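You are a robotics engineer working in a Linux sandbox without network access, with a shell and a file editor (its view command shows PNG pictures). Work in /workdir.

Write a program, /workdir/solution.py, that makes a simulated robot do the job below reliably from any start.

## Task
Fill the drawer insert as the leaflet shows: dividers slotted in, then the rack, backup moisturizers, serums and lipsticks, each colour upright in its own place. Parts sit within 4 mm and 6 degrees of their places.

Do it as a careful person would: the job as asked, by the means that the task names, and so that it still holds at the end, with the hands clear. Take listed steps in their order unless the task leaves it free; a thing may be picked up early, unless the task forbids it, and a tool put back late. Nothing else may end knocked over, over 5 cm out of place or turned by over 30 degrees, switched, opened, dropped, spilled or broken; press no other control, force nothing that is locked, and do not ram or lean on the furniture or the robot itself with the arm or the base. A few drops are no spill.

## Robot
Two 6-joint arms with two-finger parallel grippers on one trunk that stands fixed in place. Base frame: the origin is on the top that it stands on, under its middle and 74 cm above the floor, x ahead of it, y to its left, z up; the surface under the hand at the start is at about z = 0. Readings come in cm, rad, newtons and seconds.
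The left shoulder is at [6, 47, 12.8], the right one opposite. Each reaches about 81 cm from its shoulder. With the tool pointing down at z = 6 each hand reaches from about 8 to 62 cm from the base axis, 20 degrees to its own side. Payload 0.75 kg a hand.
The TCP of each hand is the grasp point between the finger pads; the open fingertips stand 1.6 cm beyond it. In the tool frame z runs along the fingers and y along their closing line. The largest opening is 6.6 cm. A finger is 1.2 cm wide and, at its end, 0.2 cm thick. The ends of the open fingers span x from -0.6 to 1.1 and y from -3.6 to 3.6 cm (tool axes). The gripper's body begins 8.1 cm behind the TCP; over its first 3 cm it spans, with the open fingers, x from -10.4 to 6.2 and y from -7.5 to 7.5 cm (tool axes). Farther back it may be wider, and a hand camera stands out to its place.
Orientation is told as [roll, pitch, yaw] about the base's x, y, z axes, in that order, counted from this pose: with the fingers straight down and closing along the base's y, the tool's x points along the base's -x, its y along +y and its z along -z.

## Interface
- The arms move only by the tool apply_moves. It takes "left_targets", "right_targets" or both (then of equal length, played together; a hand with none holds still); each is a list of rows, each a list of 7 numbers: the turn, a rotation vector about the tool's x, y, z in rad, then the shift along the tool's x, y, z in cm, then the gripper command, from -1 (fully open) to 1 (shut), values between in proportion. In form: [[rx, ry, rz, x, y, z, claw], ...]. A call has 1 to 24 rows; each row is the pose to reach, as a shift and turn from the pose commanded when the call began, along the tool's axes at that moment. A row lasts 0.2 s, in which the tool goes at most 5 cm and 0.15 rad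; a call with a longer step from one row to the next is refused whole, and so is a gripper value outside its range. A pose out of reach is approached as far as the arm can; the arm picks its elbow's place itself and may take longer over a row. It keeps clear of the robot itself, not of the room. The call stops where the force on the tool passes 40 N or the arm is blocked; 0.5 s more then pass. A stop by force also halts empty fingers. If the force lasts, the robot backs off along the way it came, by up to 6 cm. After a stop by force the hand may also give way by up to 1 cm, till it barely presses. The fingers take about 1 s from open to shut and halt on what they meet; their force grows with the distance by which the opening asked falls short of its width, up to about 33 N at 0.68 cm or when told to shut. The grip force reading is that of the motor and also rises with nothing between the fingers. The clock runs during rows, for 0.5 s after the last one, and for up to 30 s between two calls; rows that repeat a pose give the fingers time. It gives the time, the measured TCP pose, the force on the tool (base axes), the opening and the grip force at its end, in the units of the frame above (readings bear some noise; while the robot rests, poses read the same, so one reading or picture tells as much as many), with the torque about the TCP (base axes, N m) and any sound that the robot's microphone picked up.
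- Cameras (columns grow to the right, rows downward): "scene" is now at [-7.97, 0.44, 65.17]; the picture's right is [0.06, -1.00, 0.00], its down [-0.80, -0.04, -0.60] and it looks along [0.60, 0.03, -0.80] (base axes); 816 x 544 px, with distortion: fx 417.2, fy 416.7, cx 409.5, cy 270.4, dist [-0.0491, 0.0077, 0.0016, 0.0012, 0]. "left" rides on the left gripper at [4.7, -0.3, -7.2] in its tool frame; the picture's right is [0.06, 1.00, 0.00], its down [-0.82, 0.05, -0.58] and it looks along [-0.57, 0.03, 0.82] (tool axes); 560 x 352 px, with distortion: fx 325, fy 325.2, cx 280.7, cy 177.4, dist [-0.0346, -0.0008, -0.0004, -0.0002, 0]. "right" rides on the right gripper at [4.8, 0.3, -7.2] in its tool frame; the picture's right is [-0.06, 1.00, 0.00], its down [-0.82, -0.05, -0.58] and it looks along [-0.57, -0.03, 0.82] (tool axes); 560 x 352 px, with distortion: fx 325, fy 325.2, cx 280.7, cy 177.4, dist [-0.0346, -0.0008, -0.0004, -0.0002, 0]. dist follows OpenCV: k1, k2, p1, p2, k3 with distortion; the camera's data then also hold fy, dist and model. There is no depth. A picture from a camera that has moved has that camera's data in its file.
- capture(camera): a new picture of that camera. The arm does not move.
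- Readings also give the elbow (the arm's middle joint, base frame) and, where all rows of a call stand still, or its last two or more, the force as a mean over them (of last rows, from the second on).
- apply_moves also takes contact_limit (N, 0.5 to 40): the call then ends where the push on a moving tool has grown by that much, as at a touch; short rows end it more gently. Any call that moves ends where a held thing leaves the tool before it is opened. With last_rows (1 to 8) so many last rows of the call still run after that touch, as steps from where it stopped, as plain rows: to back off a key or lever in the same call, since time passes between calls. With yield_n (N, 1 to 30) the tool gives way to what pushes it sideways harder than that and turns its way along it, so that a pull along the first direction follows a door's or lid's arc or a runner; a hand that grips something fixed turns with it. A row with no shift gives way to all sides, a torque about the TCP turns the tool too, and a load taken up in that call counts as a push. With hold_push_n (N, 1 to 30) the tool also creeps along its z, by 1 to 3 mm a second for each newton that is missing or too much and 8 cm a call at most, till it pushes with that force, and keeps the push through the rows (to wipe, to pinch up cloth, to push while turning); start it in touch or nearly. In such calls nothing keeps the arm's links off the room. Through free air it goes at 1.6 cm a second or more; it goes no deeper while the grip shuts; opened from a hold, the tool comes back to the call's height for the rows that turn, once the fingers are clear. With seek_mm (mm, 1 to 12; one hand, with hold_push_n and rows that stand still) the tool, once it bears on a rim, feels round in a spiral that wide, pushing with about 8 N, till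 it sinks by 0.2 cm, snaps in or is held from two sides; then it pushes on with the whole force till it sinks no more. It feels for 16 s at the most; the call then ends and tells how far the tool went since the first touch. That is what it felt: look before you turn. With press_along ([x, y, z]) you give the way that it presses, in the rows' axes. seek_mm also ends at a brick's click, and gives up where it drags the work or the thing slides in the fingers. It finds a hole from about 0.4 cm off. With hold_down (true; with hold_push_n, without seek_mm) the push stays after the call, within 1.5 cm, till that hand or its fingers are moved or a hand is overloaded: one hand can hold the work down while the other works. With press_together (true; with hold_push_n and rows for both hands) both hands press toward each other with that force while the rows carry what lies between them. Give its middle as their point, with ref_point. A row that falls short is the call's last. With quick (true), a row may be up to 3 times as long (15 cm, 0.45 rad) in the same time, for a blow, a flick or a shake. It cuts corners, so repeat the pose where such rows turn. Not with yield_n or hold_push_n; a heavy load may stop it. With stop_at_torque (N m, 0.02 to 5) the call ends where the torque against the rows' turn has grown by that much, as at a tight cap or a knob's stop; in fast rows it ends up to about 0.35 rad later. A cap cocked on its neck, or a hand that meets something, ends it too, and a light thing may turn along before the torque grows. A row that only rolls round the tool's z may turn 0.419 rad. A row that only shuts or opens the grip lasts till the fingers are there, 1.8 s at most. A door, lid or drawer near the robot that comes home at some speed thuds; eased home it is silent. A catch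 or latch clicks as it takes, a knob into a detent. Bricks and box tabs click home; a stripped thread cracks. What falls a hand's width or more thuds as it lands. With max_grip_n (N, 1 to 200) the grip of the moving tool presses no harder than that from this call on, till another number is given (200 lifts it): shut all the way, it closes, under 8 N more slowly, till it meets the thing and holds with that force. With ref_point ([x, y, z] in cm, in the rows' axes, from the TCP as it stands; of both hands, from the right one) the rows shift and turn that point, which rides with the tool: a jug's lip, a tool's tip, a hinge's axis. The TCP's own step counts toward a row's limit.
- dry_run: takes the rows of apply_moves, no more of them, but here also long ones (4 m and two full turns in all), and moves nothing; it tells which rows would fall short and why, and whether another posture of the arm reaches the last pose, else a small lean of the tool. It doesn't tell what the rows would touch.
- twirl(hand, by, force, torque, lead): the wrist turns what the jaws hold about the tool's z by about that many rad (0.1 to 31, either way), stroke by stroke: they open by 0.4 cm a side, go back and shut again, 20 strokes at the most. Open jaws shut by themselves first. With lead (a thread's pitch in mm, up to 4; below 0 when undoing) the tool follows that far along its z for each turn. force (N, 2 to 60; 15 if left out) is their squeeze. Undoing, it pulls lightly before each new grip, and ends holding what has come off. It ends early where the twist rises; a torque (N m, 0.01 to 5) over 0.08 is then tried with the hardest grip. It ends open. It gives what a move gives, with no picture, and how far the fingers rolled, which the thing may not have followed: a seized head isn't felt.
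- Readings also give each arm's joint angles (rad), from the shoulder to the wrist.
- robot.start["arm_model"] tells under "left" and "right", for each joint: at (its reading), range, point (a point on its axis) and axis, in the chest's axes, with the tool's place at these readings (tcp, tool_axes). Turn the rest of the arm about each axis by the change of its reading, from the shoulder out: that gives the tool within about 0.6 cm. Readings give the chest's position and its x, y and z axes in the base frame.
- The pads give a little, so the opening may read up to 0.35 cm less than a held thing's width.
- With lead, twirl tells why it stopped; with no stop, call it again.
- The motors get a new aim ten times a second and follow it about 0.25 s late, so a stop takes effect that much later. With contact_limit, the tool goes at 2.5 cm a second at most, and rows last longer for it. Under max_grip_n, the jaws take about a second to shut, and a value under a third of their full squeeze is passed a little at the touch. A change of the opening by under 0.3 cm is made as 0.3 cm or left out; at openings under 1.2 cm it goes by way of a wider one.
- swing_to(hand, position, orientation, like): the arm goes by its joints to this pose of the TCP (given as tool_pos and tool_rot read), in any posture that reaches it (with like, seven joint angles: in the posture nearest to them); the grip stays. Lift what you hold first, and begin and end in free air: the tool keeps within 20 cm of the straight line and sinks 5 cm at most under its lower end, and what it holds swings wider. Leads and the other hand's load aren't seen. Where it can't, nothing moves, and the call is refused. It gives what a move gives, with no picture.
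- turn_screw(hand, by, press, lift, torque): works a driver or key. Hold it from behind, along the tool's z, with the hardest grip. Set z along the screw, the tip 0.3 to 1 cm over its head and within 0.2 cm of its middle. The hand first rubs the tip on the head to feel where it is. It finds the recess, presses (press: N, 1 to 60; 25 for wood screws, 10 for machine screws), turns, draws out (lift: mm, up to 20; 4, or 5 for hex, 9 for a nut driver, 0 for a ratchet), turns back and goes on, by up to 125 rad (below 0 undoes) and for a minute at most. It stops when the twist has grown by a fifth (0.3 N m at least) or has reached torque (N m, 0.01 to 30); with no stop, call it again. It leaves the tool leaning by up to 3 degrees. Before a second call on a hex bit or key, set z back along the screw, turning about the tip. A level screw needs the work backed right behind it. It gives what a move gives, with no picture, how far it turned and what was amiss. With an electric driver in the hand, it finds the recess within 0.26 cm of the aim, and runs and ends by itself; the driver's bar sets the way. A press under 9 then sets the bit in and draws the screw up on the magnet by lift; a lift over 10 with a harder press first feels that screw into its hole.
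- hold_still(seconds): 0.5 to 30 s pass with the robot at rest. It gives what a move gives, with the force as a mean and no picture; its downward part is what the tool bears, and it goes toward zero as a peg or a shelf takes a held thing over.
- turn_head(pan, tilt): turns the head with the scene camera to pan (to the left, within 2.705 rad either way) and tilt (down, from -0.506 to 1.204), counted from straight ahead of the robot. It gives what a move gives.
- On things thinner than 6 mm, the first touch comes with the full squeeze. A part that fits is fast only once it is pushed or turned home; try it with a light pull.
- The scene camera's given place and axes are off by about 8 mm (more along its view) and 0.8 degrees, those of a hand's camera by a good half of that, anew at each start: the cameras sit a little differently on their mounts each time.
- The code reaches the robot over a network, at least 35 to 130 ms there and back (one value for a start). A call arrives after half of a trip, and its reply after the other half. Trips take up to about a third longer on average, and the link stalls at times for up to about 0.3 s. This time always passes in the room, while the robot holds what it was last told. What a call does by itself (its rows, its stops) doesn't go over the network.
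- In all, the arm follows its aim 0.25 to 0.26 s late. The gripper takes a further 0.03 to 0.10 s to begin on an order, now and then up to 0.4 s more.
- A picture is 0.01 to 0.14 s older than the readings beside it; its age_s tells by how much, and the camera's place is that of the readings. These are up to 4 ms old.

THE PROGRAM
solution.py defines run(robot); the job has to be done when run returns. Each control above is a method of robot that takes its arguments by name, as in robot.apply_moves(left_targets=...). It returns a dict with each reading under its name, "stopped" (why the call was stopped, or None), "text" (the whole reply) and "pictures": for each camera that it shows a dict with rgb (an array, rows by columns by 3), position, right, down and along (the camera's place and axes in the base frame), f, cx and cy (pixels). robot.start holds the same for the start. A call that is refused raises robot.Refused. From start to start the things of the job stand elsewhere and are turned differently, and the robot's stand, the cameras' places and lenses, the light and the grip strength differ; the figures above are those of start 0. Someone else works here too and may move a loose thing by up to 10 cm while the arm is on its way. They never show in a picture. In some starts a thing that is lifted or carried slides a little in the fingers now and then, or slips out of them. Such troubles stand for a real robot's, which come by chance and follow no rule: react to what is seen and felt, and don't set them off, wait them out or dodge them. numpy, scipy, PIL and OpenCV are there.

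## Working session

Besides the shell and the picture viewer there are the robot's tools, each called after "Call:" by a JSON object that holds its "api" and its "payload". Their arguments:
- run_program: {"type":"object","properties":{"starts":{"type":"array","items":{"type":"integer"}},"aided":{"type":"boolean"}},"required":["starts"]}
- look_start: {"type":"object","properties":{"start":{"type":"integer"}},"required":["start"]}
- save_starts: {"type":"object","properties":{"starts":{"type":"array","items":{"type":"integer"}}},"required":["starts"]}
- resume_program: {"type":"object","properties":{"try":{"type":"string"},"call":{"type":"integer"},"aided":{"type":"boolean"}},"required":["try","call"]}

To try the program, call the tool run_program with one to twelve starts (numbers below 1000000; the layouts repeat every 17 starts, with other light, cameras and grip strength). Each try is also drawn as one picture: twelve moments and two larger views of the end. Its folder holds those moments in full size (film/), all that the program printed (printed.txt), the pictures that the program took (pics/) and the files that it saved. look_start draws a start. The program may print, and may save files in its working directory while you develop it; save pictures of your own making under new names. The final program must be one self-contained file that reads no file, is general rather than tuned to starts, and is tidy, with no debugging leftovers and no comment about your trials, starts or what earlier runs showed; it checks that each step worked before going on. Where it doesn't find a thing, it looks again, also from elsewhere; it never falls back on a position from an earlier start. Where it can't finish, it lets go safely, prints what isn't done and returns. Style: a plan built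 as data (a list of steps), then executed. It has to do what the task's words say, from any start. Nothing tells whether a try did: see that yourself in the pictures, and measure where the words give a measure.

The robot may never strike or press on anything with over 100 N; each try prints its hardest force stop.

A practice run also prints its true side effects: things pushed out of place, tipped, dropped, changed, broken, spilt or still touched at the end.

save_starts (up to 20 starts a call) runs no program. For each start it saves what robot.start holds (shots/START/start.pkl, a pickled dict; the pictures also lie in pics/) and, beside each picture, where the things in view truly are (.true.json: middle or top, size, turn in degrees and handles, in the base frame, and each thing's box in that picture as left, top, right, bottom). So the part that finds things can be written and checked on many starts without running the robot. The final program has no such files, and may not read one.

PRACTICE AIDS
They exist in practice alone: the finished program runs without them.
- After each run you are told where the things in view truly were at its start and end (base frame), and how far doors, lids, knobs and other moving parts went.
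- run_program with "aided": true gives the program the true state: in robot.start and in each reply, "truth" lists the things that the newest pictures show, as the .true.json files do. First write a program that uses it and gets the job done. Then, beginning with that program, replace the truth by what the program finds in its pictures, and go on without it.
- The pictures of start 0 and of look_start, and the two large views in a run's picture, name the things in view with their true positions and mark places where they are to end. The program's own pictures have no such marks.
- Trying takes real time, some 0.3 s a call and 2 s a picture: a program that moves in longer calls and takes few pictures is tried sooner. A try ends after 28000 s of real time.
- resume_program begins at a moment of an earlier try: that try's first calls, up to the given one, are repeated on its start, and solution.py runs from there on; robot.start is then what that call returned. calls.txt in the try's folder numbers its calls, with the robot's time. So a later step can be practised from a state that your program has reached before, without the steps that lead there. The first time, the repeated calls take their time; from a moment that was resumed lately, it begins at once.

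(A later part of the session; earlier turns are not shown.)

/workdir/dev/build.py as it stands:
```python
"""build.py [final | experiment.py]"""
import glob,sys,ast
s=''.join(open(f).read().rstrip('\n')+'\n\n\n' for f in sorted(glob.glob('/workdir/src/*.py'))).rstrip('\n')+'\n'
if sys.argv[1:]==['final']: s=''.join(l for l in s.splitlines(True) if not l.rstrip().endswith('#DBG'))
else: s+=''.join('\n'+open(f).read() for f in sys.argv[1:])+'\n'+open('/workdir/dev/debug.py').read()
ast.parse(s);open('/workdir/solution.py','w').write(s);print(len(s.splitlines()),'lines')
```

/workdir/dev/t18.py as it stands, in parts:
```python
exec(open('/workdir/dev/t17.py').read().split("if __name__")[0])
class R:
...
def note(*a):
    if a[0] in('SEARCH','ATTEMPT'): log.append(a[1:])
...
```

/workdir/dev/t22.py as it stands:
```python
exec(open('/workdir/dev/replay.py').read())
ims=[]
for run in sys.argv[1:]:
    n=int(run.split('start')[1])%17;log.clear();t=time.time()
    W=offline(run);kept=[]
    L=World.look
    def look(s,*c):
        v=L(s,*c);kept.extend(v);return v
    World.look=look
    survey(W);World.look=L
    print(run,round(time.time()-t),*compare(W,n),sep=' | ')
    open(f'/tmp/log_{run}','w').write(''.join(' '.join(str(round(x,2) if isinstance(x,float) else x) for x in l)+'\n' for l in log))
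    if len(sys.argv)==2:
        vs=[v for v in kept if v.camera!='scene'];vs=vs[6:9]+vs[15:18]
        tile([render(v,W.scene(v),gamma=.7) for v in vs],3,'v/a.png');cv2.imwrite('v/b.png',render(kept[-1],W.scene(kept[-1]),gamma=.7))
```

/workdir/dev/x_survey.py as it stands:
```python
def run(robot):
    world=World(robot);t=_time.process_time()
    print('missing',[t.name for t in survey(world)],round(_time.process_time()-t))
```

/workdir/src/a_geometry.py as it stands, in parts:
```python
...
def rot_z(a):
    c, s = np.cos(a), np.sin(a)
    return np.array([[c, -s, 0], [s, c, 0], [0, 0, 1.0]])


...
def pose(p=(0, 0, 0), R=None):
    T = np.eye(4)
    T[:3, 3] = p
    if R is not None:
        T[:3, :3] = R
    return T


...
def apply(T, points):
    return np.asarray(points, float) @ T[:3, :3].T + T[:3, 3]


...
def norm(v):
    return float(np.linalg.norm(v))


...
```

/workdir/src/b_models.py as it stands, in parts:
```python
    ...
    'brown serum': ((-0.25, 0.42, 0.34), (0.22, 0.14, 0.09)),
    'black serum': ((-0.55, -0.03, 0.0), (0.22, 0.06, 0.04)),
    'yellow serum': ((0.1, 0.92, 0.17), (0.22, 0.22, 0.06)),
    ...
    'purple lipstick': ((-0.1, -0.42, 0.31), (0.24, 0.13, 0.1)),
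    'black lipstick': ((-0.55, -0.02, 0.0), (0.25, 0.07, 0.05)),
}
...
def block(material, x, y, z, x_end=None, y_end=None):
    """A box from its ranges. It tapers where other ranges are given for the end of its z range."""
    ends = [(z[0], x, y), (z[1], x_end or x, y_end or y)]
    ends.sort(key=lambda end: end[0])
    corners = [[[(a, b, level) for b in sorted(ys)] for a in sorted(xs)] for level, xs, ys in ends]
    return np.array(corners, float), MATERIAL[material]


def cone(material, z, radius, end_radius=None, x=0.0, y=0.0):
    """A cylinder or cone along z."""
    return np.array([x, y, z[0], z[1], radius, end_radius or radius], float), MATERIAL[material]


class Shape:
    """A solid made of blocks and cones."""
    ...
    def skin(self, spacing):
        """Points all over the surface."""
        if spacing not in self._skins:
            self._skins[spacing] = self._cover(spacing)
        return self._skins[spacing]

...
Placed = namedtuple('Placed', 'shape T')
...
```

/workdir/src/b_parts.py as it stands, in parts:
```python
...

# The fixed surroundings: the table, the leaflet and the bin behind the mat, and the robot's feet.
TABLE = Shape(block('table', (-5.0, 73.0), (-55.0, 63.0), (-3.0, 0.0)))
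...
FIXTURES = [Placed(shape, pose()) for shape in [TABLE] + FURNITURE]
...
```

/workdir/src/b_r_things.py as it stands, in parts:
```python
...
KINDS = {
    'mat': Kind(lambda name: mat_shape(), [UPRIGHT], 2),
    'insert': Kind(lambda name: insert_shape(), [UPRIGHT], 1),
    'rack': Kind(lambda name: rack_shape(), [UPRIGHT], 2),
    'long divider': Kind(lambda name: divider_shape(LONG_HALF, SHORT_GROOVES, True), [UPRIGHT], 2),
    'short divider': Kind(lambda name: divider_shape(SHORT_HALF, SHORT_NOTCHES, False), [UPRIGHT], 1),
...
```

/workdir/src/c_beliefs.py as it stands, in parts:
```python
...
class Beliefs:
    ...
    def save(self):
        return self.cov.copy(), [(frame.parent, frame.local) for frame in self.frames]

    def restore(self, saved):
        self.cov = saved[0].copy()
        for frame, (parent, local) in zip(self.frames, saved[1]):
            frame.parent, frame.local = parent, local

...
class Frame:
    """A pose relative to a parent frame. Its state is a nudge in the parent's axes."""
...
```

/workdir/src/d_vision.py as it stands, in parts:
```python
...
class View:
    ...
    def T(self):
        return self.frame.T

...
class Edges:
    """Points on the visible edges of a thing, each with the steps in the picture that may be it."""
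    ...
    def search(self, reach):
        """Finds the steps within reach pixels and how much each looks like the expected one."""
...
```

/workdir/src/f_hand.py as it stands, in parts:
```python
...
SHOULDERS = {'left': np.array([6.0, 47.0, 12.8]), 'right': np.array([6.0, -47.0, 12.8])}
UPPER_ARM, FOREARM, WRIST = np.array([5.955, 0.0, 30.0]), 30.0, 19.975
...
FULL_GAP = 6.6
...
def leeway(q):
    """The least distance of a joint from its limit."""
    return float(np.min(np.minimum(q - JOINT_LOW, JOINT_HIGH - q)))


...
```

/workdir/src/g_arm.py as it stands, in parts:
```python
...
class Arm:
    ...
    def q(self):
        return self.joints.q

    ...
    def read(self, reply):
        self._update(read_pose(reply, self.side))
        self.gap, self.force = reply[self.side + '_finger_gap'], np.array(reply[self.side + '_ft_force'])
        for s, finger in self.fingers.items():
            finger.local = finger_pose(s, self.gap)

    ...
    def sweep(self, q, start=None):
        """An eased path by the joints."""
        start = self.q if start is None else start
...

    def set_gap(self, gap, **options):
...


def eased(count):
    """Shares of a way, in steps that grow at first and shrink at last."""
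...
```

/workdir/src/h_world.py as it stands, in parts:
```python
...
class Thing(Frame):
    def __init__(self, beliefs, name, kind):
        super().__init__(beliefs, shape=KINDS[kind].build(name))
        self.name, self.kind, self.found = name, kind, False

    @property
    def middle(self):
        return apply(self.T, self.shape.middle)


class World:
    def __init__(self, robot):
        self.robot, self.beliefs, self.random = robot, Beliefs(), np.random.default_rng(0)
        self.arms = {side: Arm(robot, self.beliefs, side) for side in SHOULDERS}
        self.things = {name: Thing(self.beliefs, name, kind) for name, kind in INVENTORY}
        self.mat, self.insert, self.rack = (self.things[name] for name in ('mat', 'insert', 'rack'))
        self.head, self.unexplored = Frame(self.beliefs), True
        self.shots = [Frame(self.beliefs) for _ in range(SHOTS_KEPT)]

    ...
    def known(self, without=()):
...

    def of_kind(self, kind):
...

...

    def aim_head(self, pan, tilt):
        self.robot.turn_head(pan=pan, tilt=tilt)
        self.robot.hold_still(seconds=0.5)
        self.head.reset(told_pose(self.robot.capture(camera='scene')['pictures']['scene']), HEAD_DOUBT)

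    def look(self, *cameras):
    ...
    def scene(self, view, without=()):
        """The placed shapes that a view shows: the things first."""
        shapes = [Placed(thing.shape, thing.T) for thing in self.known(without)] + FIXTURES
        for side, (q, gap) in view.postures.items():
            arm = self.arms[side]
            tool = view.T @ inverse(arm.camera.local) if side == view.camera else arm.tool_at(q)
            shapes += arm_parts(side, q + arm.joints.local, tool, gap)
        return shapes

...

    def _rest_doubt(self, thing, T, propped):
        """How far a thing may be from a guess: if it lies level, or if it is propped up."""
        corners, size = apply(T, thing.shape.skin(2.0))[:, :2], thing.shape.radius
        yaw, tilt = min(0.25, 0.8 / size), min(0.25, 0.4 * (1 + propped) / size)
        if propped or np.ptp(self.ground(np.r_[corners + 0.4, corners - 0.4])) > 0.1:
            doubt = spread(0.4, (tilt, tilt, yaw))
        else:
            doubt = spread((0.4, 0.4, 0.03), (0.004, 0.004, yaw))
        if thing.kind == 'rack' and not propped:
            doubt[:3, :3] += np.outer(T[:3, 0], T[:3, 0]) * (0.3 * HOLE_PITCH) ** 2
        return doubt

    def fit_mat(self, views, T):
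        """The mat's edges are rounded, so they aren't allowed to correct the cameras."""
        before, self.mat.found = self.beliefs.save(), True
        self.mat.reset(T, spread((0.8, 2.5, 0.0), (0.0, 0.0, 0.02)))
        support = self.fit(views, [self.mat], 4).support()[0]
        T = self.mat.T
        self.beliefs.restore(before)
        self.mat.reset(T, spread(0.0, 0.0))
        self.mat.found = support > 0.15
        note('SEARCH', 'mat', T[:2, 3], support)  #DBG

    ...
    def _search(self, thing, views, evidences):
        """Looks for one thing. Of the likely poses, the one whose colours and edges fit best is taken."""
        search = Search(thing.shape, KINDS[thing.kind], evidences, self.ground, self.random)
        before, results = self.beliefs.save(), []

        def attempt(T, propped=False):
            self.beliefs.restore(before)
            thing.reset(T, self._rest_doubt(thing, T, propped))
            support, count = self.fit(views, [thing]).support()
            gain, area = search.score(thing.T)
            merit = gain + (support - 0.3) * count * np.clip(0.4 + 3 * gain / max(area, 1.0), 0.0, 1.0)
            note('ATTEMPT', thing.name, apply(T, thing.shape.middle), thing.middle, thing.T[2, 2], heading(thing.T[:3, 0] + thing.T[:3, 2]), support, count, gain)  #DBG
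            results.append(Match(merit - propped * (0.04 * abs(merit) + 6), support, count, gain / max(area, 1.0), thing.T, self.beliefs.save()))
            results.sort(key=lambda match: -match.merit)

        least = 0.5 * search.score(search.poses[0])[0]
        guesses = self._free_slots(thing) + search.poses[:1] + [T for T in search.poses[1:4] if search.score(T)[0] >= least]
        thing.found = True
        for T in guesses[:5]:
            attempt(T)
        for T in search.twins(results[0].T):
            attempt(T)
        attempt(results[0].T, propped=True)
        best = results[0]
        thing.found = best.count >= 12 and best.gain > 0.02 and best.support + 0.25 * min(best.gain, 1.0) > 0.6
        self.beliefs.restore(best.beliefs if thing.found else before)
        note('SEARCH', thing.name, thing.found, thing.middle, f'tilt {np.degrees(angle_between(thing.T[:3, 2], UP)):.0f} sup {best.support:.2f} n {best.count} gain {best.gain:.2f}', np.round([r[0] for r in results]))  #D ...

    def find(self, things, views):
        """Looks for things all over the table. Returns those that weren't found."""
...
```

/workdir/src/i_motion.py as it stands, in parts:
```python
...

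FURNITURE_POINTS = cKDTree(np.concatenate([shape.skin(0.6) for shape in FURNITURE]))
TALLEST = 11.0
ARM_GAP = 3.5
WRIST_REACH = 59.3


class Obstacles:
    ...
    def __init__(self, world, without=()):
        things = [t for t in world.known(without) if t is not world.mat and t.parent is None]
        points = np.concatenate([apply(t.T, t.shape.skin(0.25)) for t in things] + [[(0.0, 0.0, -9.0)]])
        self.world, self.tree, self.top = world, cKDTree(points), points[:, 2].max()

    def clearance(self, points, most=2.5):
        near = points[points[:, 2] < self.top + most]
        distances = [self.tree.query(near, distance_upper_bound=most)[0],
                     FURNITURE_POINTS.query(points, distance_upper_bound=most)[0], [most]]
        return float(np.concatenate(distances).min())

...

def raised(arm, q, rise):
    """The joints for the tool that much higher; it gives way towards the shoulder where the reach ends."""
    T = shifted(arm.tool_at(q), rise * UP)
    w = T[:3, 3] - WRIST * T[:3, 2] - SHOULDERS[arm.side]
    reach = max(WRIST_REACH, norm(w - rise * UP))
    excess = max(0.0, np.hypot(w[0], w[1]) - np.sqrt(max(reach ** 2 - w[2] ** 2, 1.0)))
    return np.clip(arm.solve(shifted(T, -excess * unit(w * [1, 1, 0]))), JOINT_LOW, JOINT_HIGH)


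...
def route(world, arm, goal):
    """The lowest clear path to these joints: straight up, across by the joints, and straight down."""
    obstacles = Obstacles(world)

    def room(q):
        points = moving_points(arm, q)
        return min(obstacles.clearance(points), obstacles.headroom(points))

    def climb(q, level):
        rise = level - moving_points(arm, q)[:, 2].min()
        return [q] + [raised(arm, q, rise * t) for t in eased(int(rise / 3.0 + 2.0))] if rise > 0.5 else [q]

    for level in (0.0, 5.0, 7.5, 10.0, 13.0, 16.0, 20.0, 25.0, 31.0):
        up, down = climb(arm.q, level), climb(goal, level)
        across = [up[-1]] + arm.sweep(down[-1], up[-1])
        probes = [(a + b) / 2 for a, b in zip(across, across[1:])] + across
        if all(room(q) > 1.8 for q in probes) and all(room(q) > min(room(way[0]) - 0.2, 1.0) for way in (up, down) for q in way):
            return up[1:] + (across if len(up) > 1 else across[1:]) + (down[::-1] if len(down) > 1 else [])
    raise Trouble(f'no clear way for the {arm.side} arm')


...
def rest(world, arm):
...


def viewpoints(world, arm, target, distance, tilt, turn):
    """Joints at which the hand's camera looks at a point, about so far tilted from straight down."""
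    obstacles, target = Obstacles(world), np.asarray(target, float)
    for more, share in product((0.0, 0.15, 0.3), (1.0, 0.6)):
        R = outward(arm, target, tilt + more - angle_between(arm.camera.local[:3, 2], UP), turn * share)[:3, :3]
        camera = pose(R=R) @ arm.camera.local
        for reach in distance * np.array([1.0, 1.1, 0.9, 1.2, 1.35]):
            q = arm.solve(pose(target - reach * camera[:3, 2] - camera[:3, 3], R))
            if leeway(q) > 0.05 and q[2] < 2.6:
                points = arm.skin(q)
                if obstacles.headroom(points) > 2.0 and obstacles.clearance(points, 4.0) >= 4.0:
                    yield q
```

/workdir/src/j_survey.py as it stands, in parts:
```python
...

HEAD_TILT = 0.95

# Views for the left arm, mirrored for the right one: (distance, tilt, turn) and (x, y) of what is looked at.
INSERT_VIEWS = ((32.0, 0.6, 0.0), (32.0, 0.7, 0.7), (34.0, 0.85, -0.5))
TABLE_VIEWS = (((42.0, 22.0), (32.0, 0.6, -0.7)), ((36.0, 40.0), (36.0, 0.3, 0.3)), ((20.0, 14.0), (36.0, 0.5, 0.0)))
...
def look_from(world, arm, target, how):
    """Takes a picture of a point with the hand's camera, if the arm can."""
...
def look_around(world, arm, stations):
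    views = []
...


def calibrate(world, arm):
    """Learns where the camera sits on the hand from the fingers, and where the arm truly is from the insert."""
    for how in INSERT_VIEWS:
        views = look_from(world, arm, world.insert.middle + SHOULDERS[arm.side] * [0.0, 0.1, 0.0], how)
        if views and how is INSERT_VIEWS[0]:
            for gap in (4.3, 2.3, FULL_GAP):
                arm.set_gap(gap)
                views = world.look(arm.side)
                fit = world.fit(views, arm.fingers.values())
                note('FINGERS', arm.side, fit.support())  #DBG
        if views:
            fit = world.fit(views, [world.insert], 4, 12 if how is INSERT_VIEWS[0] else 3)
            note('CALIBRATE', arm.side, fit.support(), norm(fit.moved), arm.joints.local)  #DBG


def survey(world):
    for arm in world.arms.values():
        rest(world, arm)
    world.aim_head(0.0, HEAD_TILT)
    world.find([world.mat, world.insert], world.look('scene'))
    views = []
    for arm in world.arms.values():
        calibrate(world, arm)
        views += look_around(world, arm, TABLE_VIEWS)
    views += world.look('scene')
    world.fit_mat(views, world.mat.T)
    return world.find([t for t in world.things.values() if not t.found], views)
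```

```bash
cd /workdir; python3 - <<'E'
p='src/b_models.py';s=open(p).read()
s=s.replace("'black serum': ((-0.55, -0.03, 0.0), (0.22, 0.06, 0.04))","'black serum': ((-0.42, -0.03, 0.0), (0.26, 0.045, 0.03))")
s=s.replace("'black lipstick': ((-0.55, -0.02, 0.0), (0.25, 0.07, 0.05))","'black lipstick': ((-0.45, -0.02, 0.0), (0.27, 0.06, 0.04))")
open(p,'w').write(s)

p='src/b_parts.py';s=open(p).read()
old=s[s.index("# The fixed surroundings"):]
new='''# The work place, from the middle of the mat: the table, the leaflet and the bin behind it, and a wall to the left.
TABLE = Shape(block('table', (-41.0, 37.0), (-60.5, 57.5), (-3.0, 0.0)))
FURNITURE = [Shape(block('unknown', (17.1, 39.0), (6.5, 53.5), (0.0, 28.0), (30.0, 39.0))),
             Shape(block('unknown', (20.6, 42.0), (-63.5, -25.5), (0.0, 13.0), (17.6, 44.0), (-65.5, -21.5)))]
WALL = 58.0
WORK_AREA = np.array([[-3.0, -70.0], [64.0, 66.0]])

# The camera's stand and the feet of the arms.
FEET = [Shape(cone('stand', (0.0, 1.5), 5.6), block('stand', (-3.0, 3.5), (-3.2, 3.2), (1.5, 45.0), (-14.0, -8.0)))]
FEET += [Shape(cone('robot', (0.0, 1.2), 11.2, x=6.0, y=y), cone('robot', (1.2, 16.0), 6.3, x=6.0, y=y),
               block('robot', (-13.0, 0.0), (y - 5.5, y + 5.5), (0.0, 9.0))) for y in (47.0, -47.0)]
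'''
s=s.replace(old,new)
open(p,'w').write(s)

p='src/h_world.py';s=open(p).read()
s=s.replace("        self.head, self.unexplored = Frame(self.beliefs), True\n","        self.head, self.unexplored, self.room = Frame(self.beliefs), True, pose((36.0, 0.0, 0.0))\n")
s=s.replace('''    def aim_head(self''','''    @property
    def wall(self):
        return self.room[1, 3] + WALL

    def fixtures(self):
        return [Placed(shape, self.room) for shape in FURNITURE] + [Placed(shape, pose()) for shape in FEET]

    def aim_head(self''')
s=s.replace("for thing in self.known(without)] + FIXTURES","for thing in self.known(without)]\n        shapes += [Placed(TABLE, self.room)] + self.fixtures()")
s=s.replace("        self.mat.found = support > 0.15\n","        self.mat.found, self.room = support > 0.15, pose(T[:3, 3])\n")
s=s.replace("merit = gain + (support","merit = 0.3 * gain + (support")
s=s.replace("        if propped or np.ptp(","        if propped or thing is self.insert or np.ptp(")
s=s.replace("        attempt(results[0].T, propped=True)\n","        if results[0].support < 0.55 and thing is not self.insert:\n            attempt(results[0].T, propped=True)\n")
s=s.replace('''    def _rest_doubt(''','''    def check_way_round(self, thing, views):
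        """Turns a thing end for end, if its edges fit better so."""
        before, results = self.beliefs.save(), []
        for turn in (0.0, np.pi):
            self.beliefs.restore(before)
            thing.local = thing.local @ pose(R=rot_z(turn))
            support, count = self.fit(views, [thing], 2).support()
            results.append(((support - 0.4) * count, self.beliefs.save()))
        note('SEARCH', 'WAY', thing.name, [round(r[0], 1) for r in results])  #DBG
        self.beliefs.restore(max(results, key=lambda result: result[0])[1])

    def _rest_doubt(''')
open(p,'w').write(s)

p='src/i_motion.py';s=open(p).read()
s=s.replace("FURNITURE_POINTS = cKDTree(np.concatenate([shape.skin(0.6) for shape in FURNITURE]))\n","")
s=s.replace("WRIST_REACH = 59.3\n","WRIST_REACH = 59.3\nELBOW_ROOM = 5.0\n")
s=s.replace('''        self.world, self.tree, self.top = world, cKDTree(points), points[:, 2].max()
''','''        self.world, self.tree, self.top = world, cKDTree(points), points[:, 2].max()
        self.fixed = cKDTree(np.concatenate([apply(T, shape.skin(1.0)) for shape, T in world.fixtures()]))
''')
s=s.replace("FURNITURE_POINTS.query(points, distance_upper_bound=most)[0], [most]]","self.fixed.query(points, distance_upper_bound=most + 0.5)[0] - 0.3,\n                     [most, self.world.wall - points[:, 1].max()]]")
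s=s.replace('''def raised(arm, q, rise):''','''def elbow_excess(world, arm, q):
    """By how much the upper arm leans back too far towards the wall."""
    room = world.wall - ELBOW_ROOM - SHOULDERS[arm.side][1]
    return max(0.0, -np.arcsin(min(1.0, room / (UPPER_ARM[2] * max(-np.sin(q[0]), 0.01)))) - q[1])


def off_wall(world, arm, q):
    return q + elbow_excess(world, arm, q) * np.array([0, 1, -1, 0, 0, 0])


def reachable(world, arm, q, margin=0.03):
    return leeway(q) > margin and q[2] < 2.8 and not elbow_excess(world, arm, q)


def raised(arm, q, rise):''')
s=s.replace("return [q] + [raised(arm, q, rise * t) for t in eased(int(rise / 3.0 + 2.0))] if rise > 0.5 else [q]","return [q] + [off_wall(world, arm, raised(arm, q, rise * t)) for t in eased(int(rise / 3.0 + 2.0)) if rise > 0.5]")
s=s.replace("across = [up[-1]] + arm.sweep(down[-1], up[-1])","across = [up[-1]] + [off_wall(world, arm, q) for q in arm.sweep(down[-1], up[-1])]")
s=s.replace("if leeway(q) > 0.05 and q[2] < 2.6:","if reachable(world, arm, q, 0.05):")
open(p,'w').write(s)

p='src/j_survey.py';s=open(p).read()
old=s[s.index("def calibrate"):]
new='''def calibrate(world, arm):
    """Learns where the camera sits on the hand from the fingers, and where the arm truly is from the insert."""
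    seen = []
    for how in INSERT_VIEWS:
        views = look_from(world, arm, world.insert.middle + SHOULDERS[arm.side] * [0.0, 0.1, 0.0], how)
        if views and not seen:
            for gap in (4.3, 2.3, FULL_GAP):
                arm.set_gap(gap)
                views = world.look(arm.side)
                fit = world.fit(views, arm.fingers.values())
                note('FINGERS', arm.side, fit.support())  #DBG
        if views:
            fit = world.fit(views, world.known([world.mat]), 4, 3 if seen else 12)
            note('SEARCH', 'CALIBRATE', arm.side, *fit.support(), norm(fit.moved), arm.joints.local)  #DBG
            seen += views
    return seen


def survey(world):
    for arm in world.arms.values():
        rest(world, arm)
    world.aim_head(0.0, HEAD_TILT)
    world.find([thing for thing in world.things.values() if thing.kind in LANDMARKS], world.look('scene'))
    close, views = [], []
    for arm in world.arms.values():
        close += calibrate(world, arm)
        views += look_around(world, arm, TABLE_VIEWS)
    for thing in world.known():
        if KINDS[thing.kind].turns == 1:
            world.check_way_round(thing, close + views)
    views += world.look('scene')
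    world.fit_mat(views, world.mat.T)
    return world.find([thing for thing in world.things.values() if not thing.found], views)
'''
s=s.replace(old,new)
s=s.replace("HEAD_TILT = 0.95\n","HEAD_TILT = 0.95\nLANDMARKS = ('mat', 'insert', 'long holder', 'short holder', 'long divider', 'short divider')\n")
open(p,'w').write(s)
p='dev/t17.py';s=open(p).read();open(p,'w').write(s)
E
export OMP_NUM_THREADS=1; (python3 dev/t22.py 008_start8 008_start10 008_start11 > /tmp/o1 2>&1 &  python3 dev/t22.py 008_start0 008_start14 008_start16; wait; cat /tmp/o1); grep -h "black serum [TF]\|^WAY" /tmp/log_008* | sed 's/np.float64//g'|cut -c1-90; grep -h CALIB /tmp/log_008* | cut -c10-27 | paste - - - - - -
```

```text
008_start0 | 34
008_start14 | 32
008_start16 | 29 | short divider off [ 0.2 -3.4  0. ] tilt 0/0 yaw 0
008_start8 | 34 | short divider off [ 0.5 -0.   0. ] tilt 0/0 yaw -180
008_start10 | 30 | short divider off [ 0.1 -3.7  0.1] tilt 10/0 yaw 0 | short divider off [ 0.1 -0.2  0.1] tilt 10/0 yaw 0 | short divider off [0.1 3.3 0.1] tilt 10/0 yaw 0 | blue jar off [ 0.1  0.3 -0.4] tilt 7/21 yaw 0
008_start11 | 29 | short divider off [ 0.   3.5 -0. ] tilt 0/0 yaw -1 | short divider off [ 0. -0. -0.] tilt 0/0 yaw 180
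WAY insert [(1456.4), (1124.0)]
WAY short divider 1 [(178.5), (167.1)]
WAY short divider 2 [(237.7), (227.9)]
WAY short divider 3 [(126.6), (118.1)]
black serum True [29.769 25.434  5.427] tilt 0 sup 0.72 n 195 gain 0.89 [ 97.   9.   6. -1
WAY insert [(1577.2), (1237.9)]
WAY short divider 1 [(-66.5), (-67.5)]
WAY short divider 2 [(-61.6), (-57.1)]
WAY short divider 3 [(106.3), (99.9)]
black serum True [29.392 25.428  5.484] tilt 1 sup 0.73 n 75 gain 0.97 [34. 26.  0. -5.]
WAY insert [(1352.4), (1059.9)]
WAY short divider 1 [(-98.9), (-107.4)]
black serum True [28.8   25.433  5.434] tilt 0 sup 0.65 n 143 gain 0.56 [57.]
WAY insert [(1444.5), (1135.6)]
WAY short divider 1 [(150.3), (156.2)]
WAY short divider 2 [(111.0), (121.1)]
WAY short divider 3 [(207.1), (210.8)]
black serum True [29.119 25.22   5.441] tilt 0 sup 0.75 n 156 gain 0.97 [83.  5. -3.]
WAY insert [(1606.7), (1299.8)]
WAY short divider 3 [(-47.9), (-42.5)]
black serum True [26.102 26.147  5.415] tilt 0 sup 0.70 n 259 gain 0.97 [120.  11.   5.   
WAY insert [(1667.1), (1327.3)]
WAY short divider 1 [(181.5), (173.3)]
WAY short divider 2 [(254.3), (242.9)]
WAY short divider 3 [(93.5), (97.6)]
black serum True [35.104 26.508  5.415] tilt 0 sup 0.72 n 169 gain 0.89 [83. 20. 14. 11.]
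 left 0.61 978 2.9	 left 0.7 798 2.13	 left 0.64 828 2.5	 right 0.77 1119 4	 right 0.77 1078 3	 right 0.72 886 3.
 left 0.7 836 3.15	 left 0.85 915 2.5	 left 0.72 811 2.6	 right 0.72 920 3.	 right 0.8 1007 2.	 right 0.69 744 2.
 left 0.66 1005 4.	 left 0.74 1059 4.	 left 0.68 786 3.5	 right 0.64 797 5.	 right 0.7 992 2.5	 right 0.79 604 3.
 left 0.6 950 3.83	 left 0.83 931 3.2	 left 0.71 784 4.4	 right 0.77 1178 4	 right 0.78 1003 2	 right 0.7 859 3.1
 left 0.67 766 4.9	 left 0.83 899 3.6	 left 0.7 713 4.7 	 right 0.81 777 4.	 right 0.81 952 2.	 right 0.75 714 3.
 left 0.73 944 4.3	 left 0.85 910 3.5	 left 0.75 777 3.0	 right 0.77 1100 5	 right 0.8 1086 3.	 right 0.74 882 3.
```

```bash
cd /workdir; python3 - <<'E'
p='src/h_world.py';s=open(p).read()
old=s[s.index("    def check_way_round"):s.index("    def _rest_doubt")]
new='''    def support(self, views, thing, step=3.0):
        """For points on a thing's visible edges, how well the views bear them out where the thing is believed to be."""
        each = [np.zeros(0)]
        for edges in (Edges(view, thing, self.scene(view), step) for view in views):
            if len(edges):
                edges.search(4)
                each.append(edges.support())
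        return np.concatenate(each)

    def check_way_round(self, thing, views):
        """Turns a thing end for end, if its edges fit better so."""
        as_it_is, merits = thing.local, []
        choices = [as_it_is, as_it_is @ pose(R=rot_z(np.pi))]
        for thing.local in choices:
            merits.append(np.sum(self.support(views, thing, 1.0) - 0.45))
        note('SEARCH', 'WAY', thing.name, np.round(merits, 1))  #DBG
        thing.local = choices[int(np.argmax(merits))]

'''
s=s.replace(old,new)
open(p,'w').write(s)
p='src/j_survey.py';s=open(p).read()
s=s.replace("('mat', 'insert', 'long holder', 'short holder', 'long divider', 'short divider')","('mat', 'insert', 'long holder', 'long divider')")
s=s.replace('''    for thing in world.known():
        if KINDS[thing.kind].turns == 1:
            world.check_way_round(thing, close + views)
''','''    world.check_way_round(world.insert, close)
''')
s=s.replace('''    return world.find([thing for thing in world.things.values() if not thing.found], views)
''','''    missing = world.find([thing for thing in world.things.values() if not thing.found], views)
    for thing in world.of_kind('short divider'):
        world.fit(close, [thing])
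        world.check_way_round(thing, close + views)
    return missing
''')
open(p,'w').write(s)
E
export OMP_NUM_THREADS=1; (python3 dev/t22.py 008_start8 008_start10 008_start11 > /tmp/o1 2>&1 &  python3 dev/t22.py 008_start0 008_start14 008_start16; wait; cat /tmp/o1); grep -h "^WAY" /tmp/log_008* | cut -c5- | paste - - - -; python3 dev/build.py dev/x_survey.py
```

```text
008_start0 | 28
008_start14 | 29 | brown serum off [-0.   0.1  0.4] tilt 5/0 yaw 0
008_start16 | 28
008_start8 | 28
008_start10 | 28 | blue jar off [ 0.   0.3 -0.4] tilt 7/21 yaw 0
008_start11 | 28 | brown serum MISSING | purple lipstick MISSING
insert [3603.7 2609.9]	short divider 1 [1003.6  933.6]	short divider 2 [562.  602.2]	short divider 3 [763.6 712.1]
insert [4384.7 3374.6]	short divider 1 [682.1 613.8]	short divider 2 [768.  713.3]	short divider 3 [956.6 893.9]
insert [3595.5 2721.4]	short divider 1 [426.9 400.9]	short divider 2 [675.  632.9]	short divider 3 [961.6 885.6]
insert [3850.4 2892.5]	short divider 1 [538.7 493.9]	short divider 2 [662.4 612.9]	short divider 3 [828.4 794.7]
insert [4486.2 3562.2]	short divider 1 [546.7 506.4]	short divider 2 [701.1 662. ]	short divider 3 [802.2 720.6]
insert [4426.9 3354.9]	short divider 1 [1019.9  958.9]	short divider 2 [526.4 542.4]	short divider 3 [759.3 715.1]
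1658 lines
```

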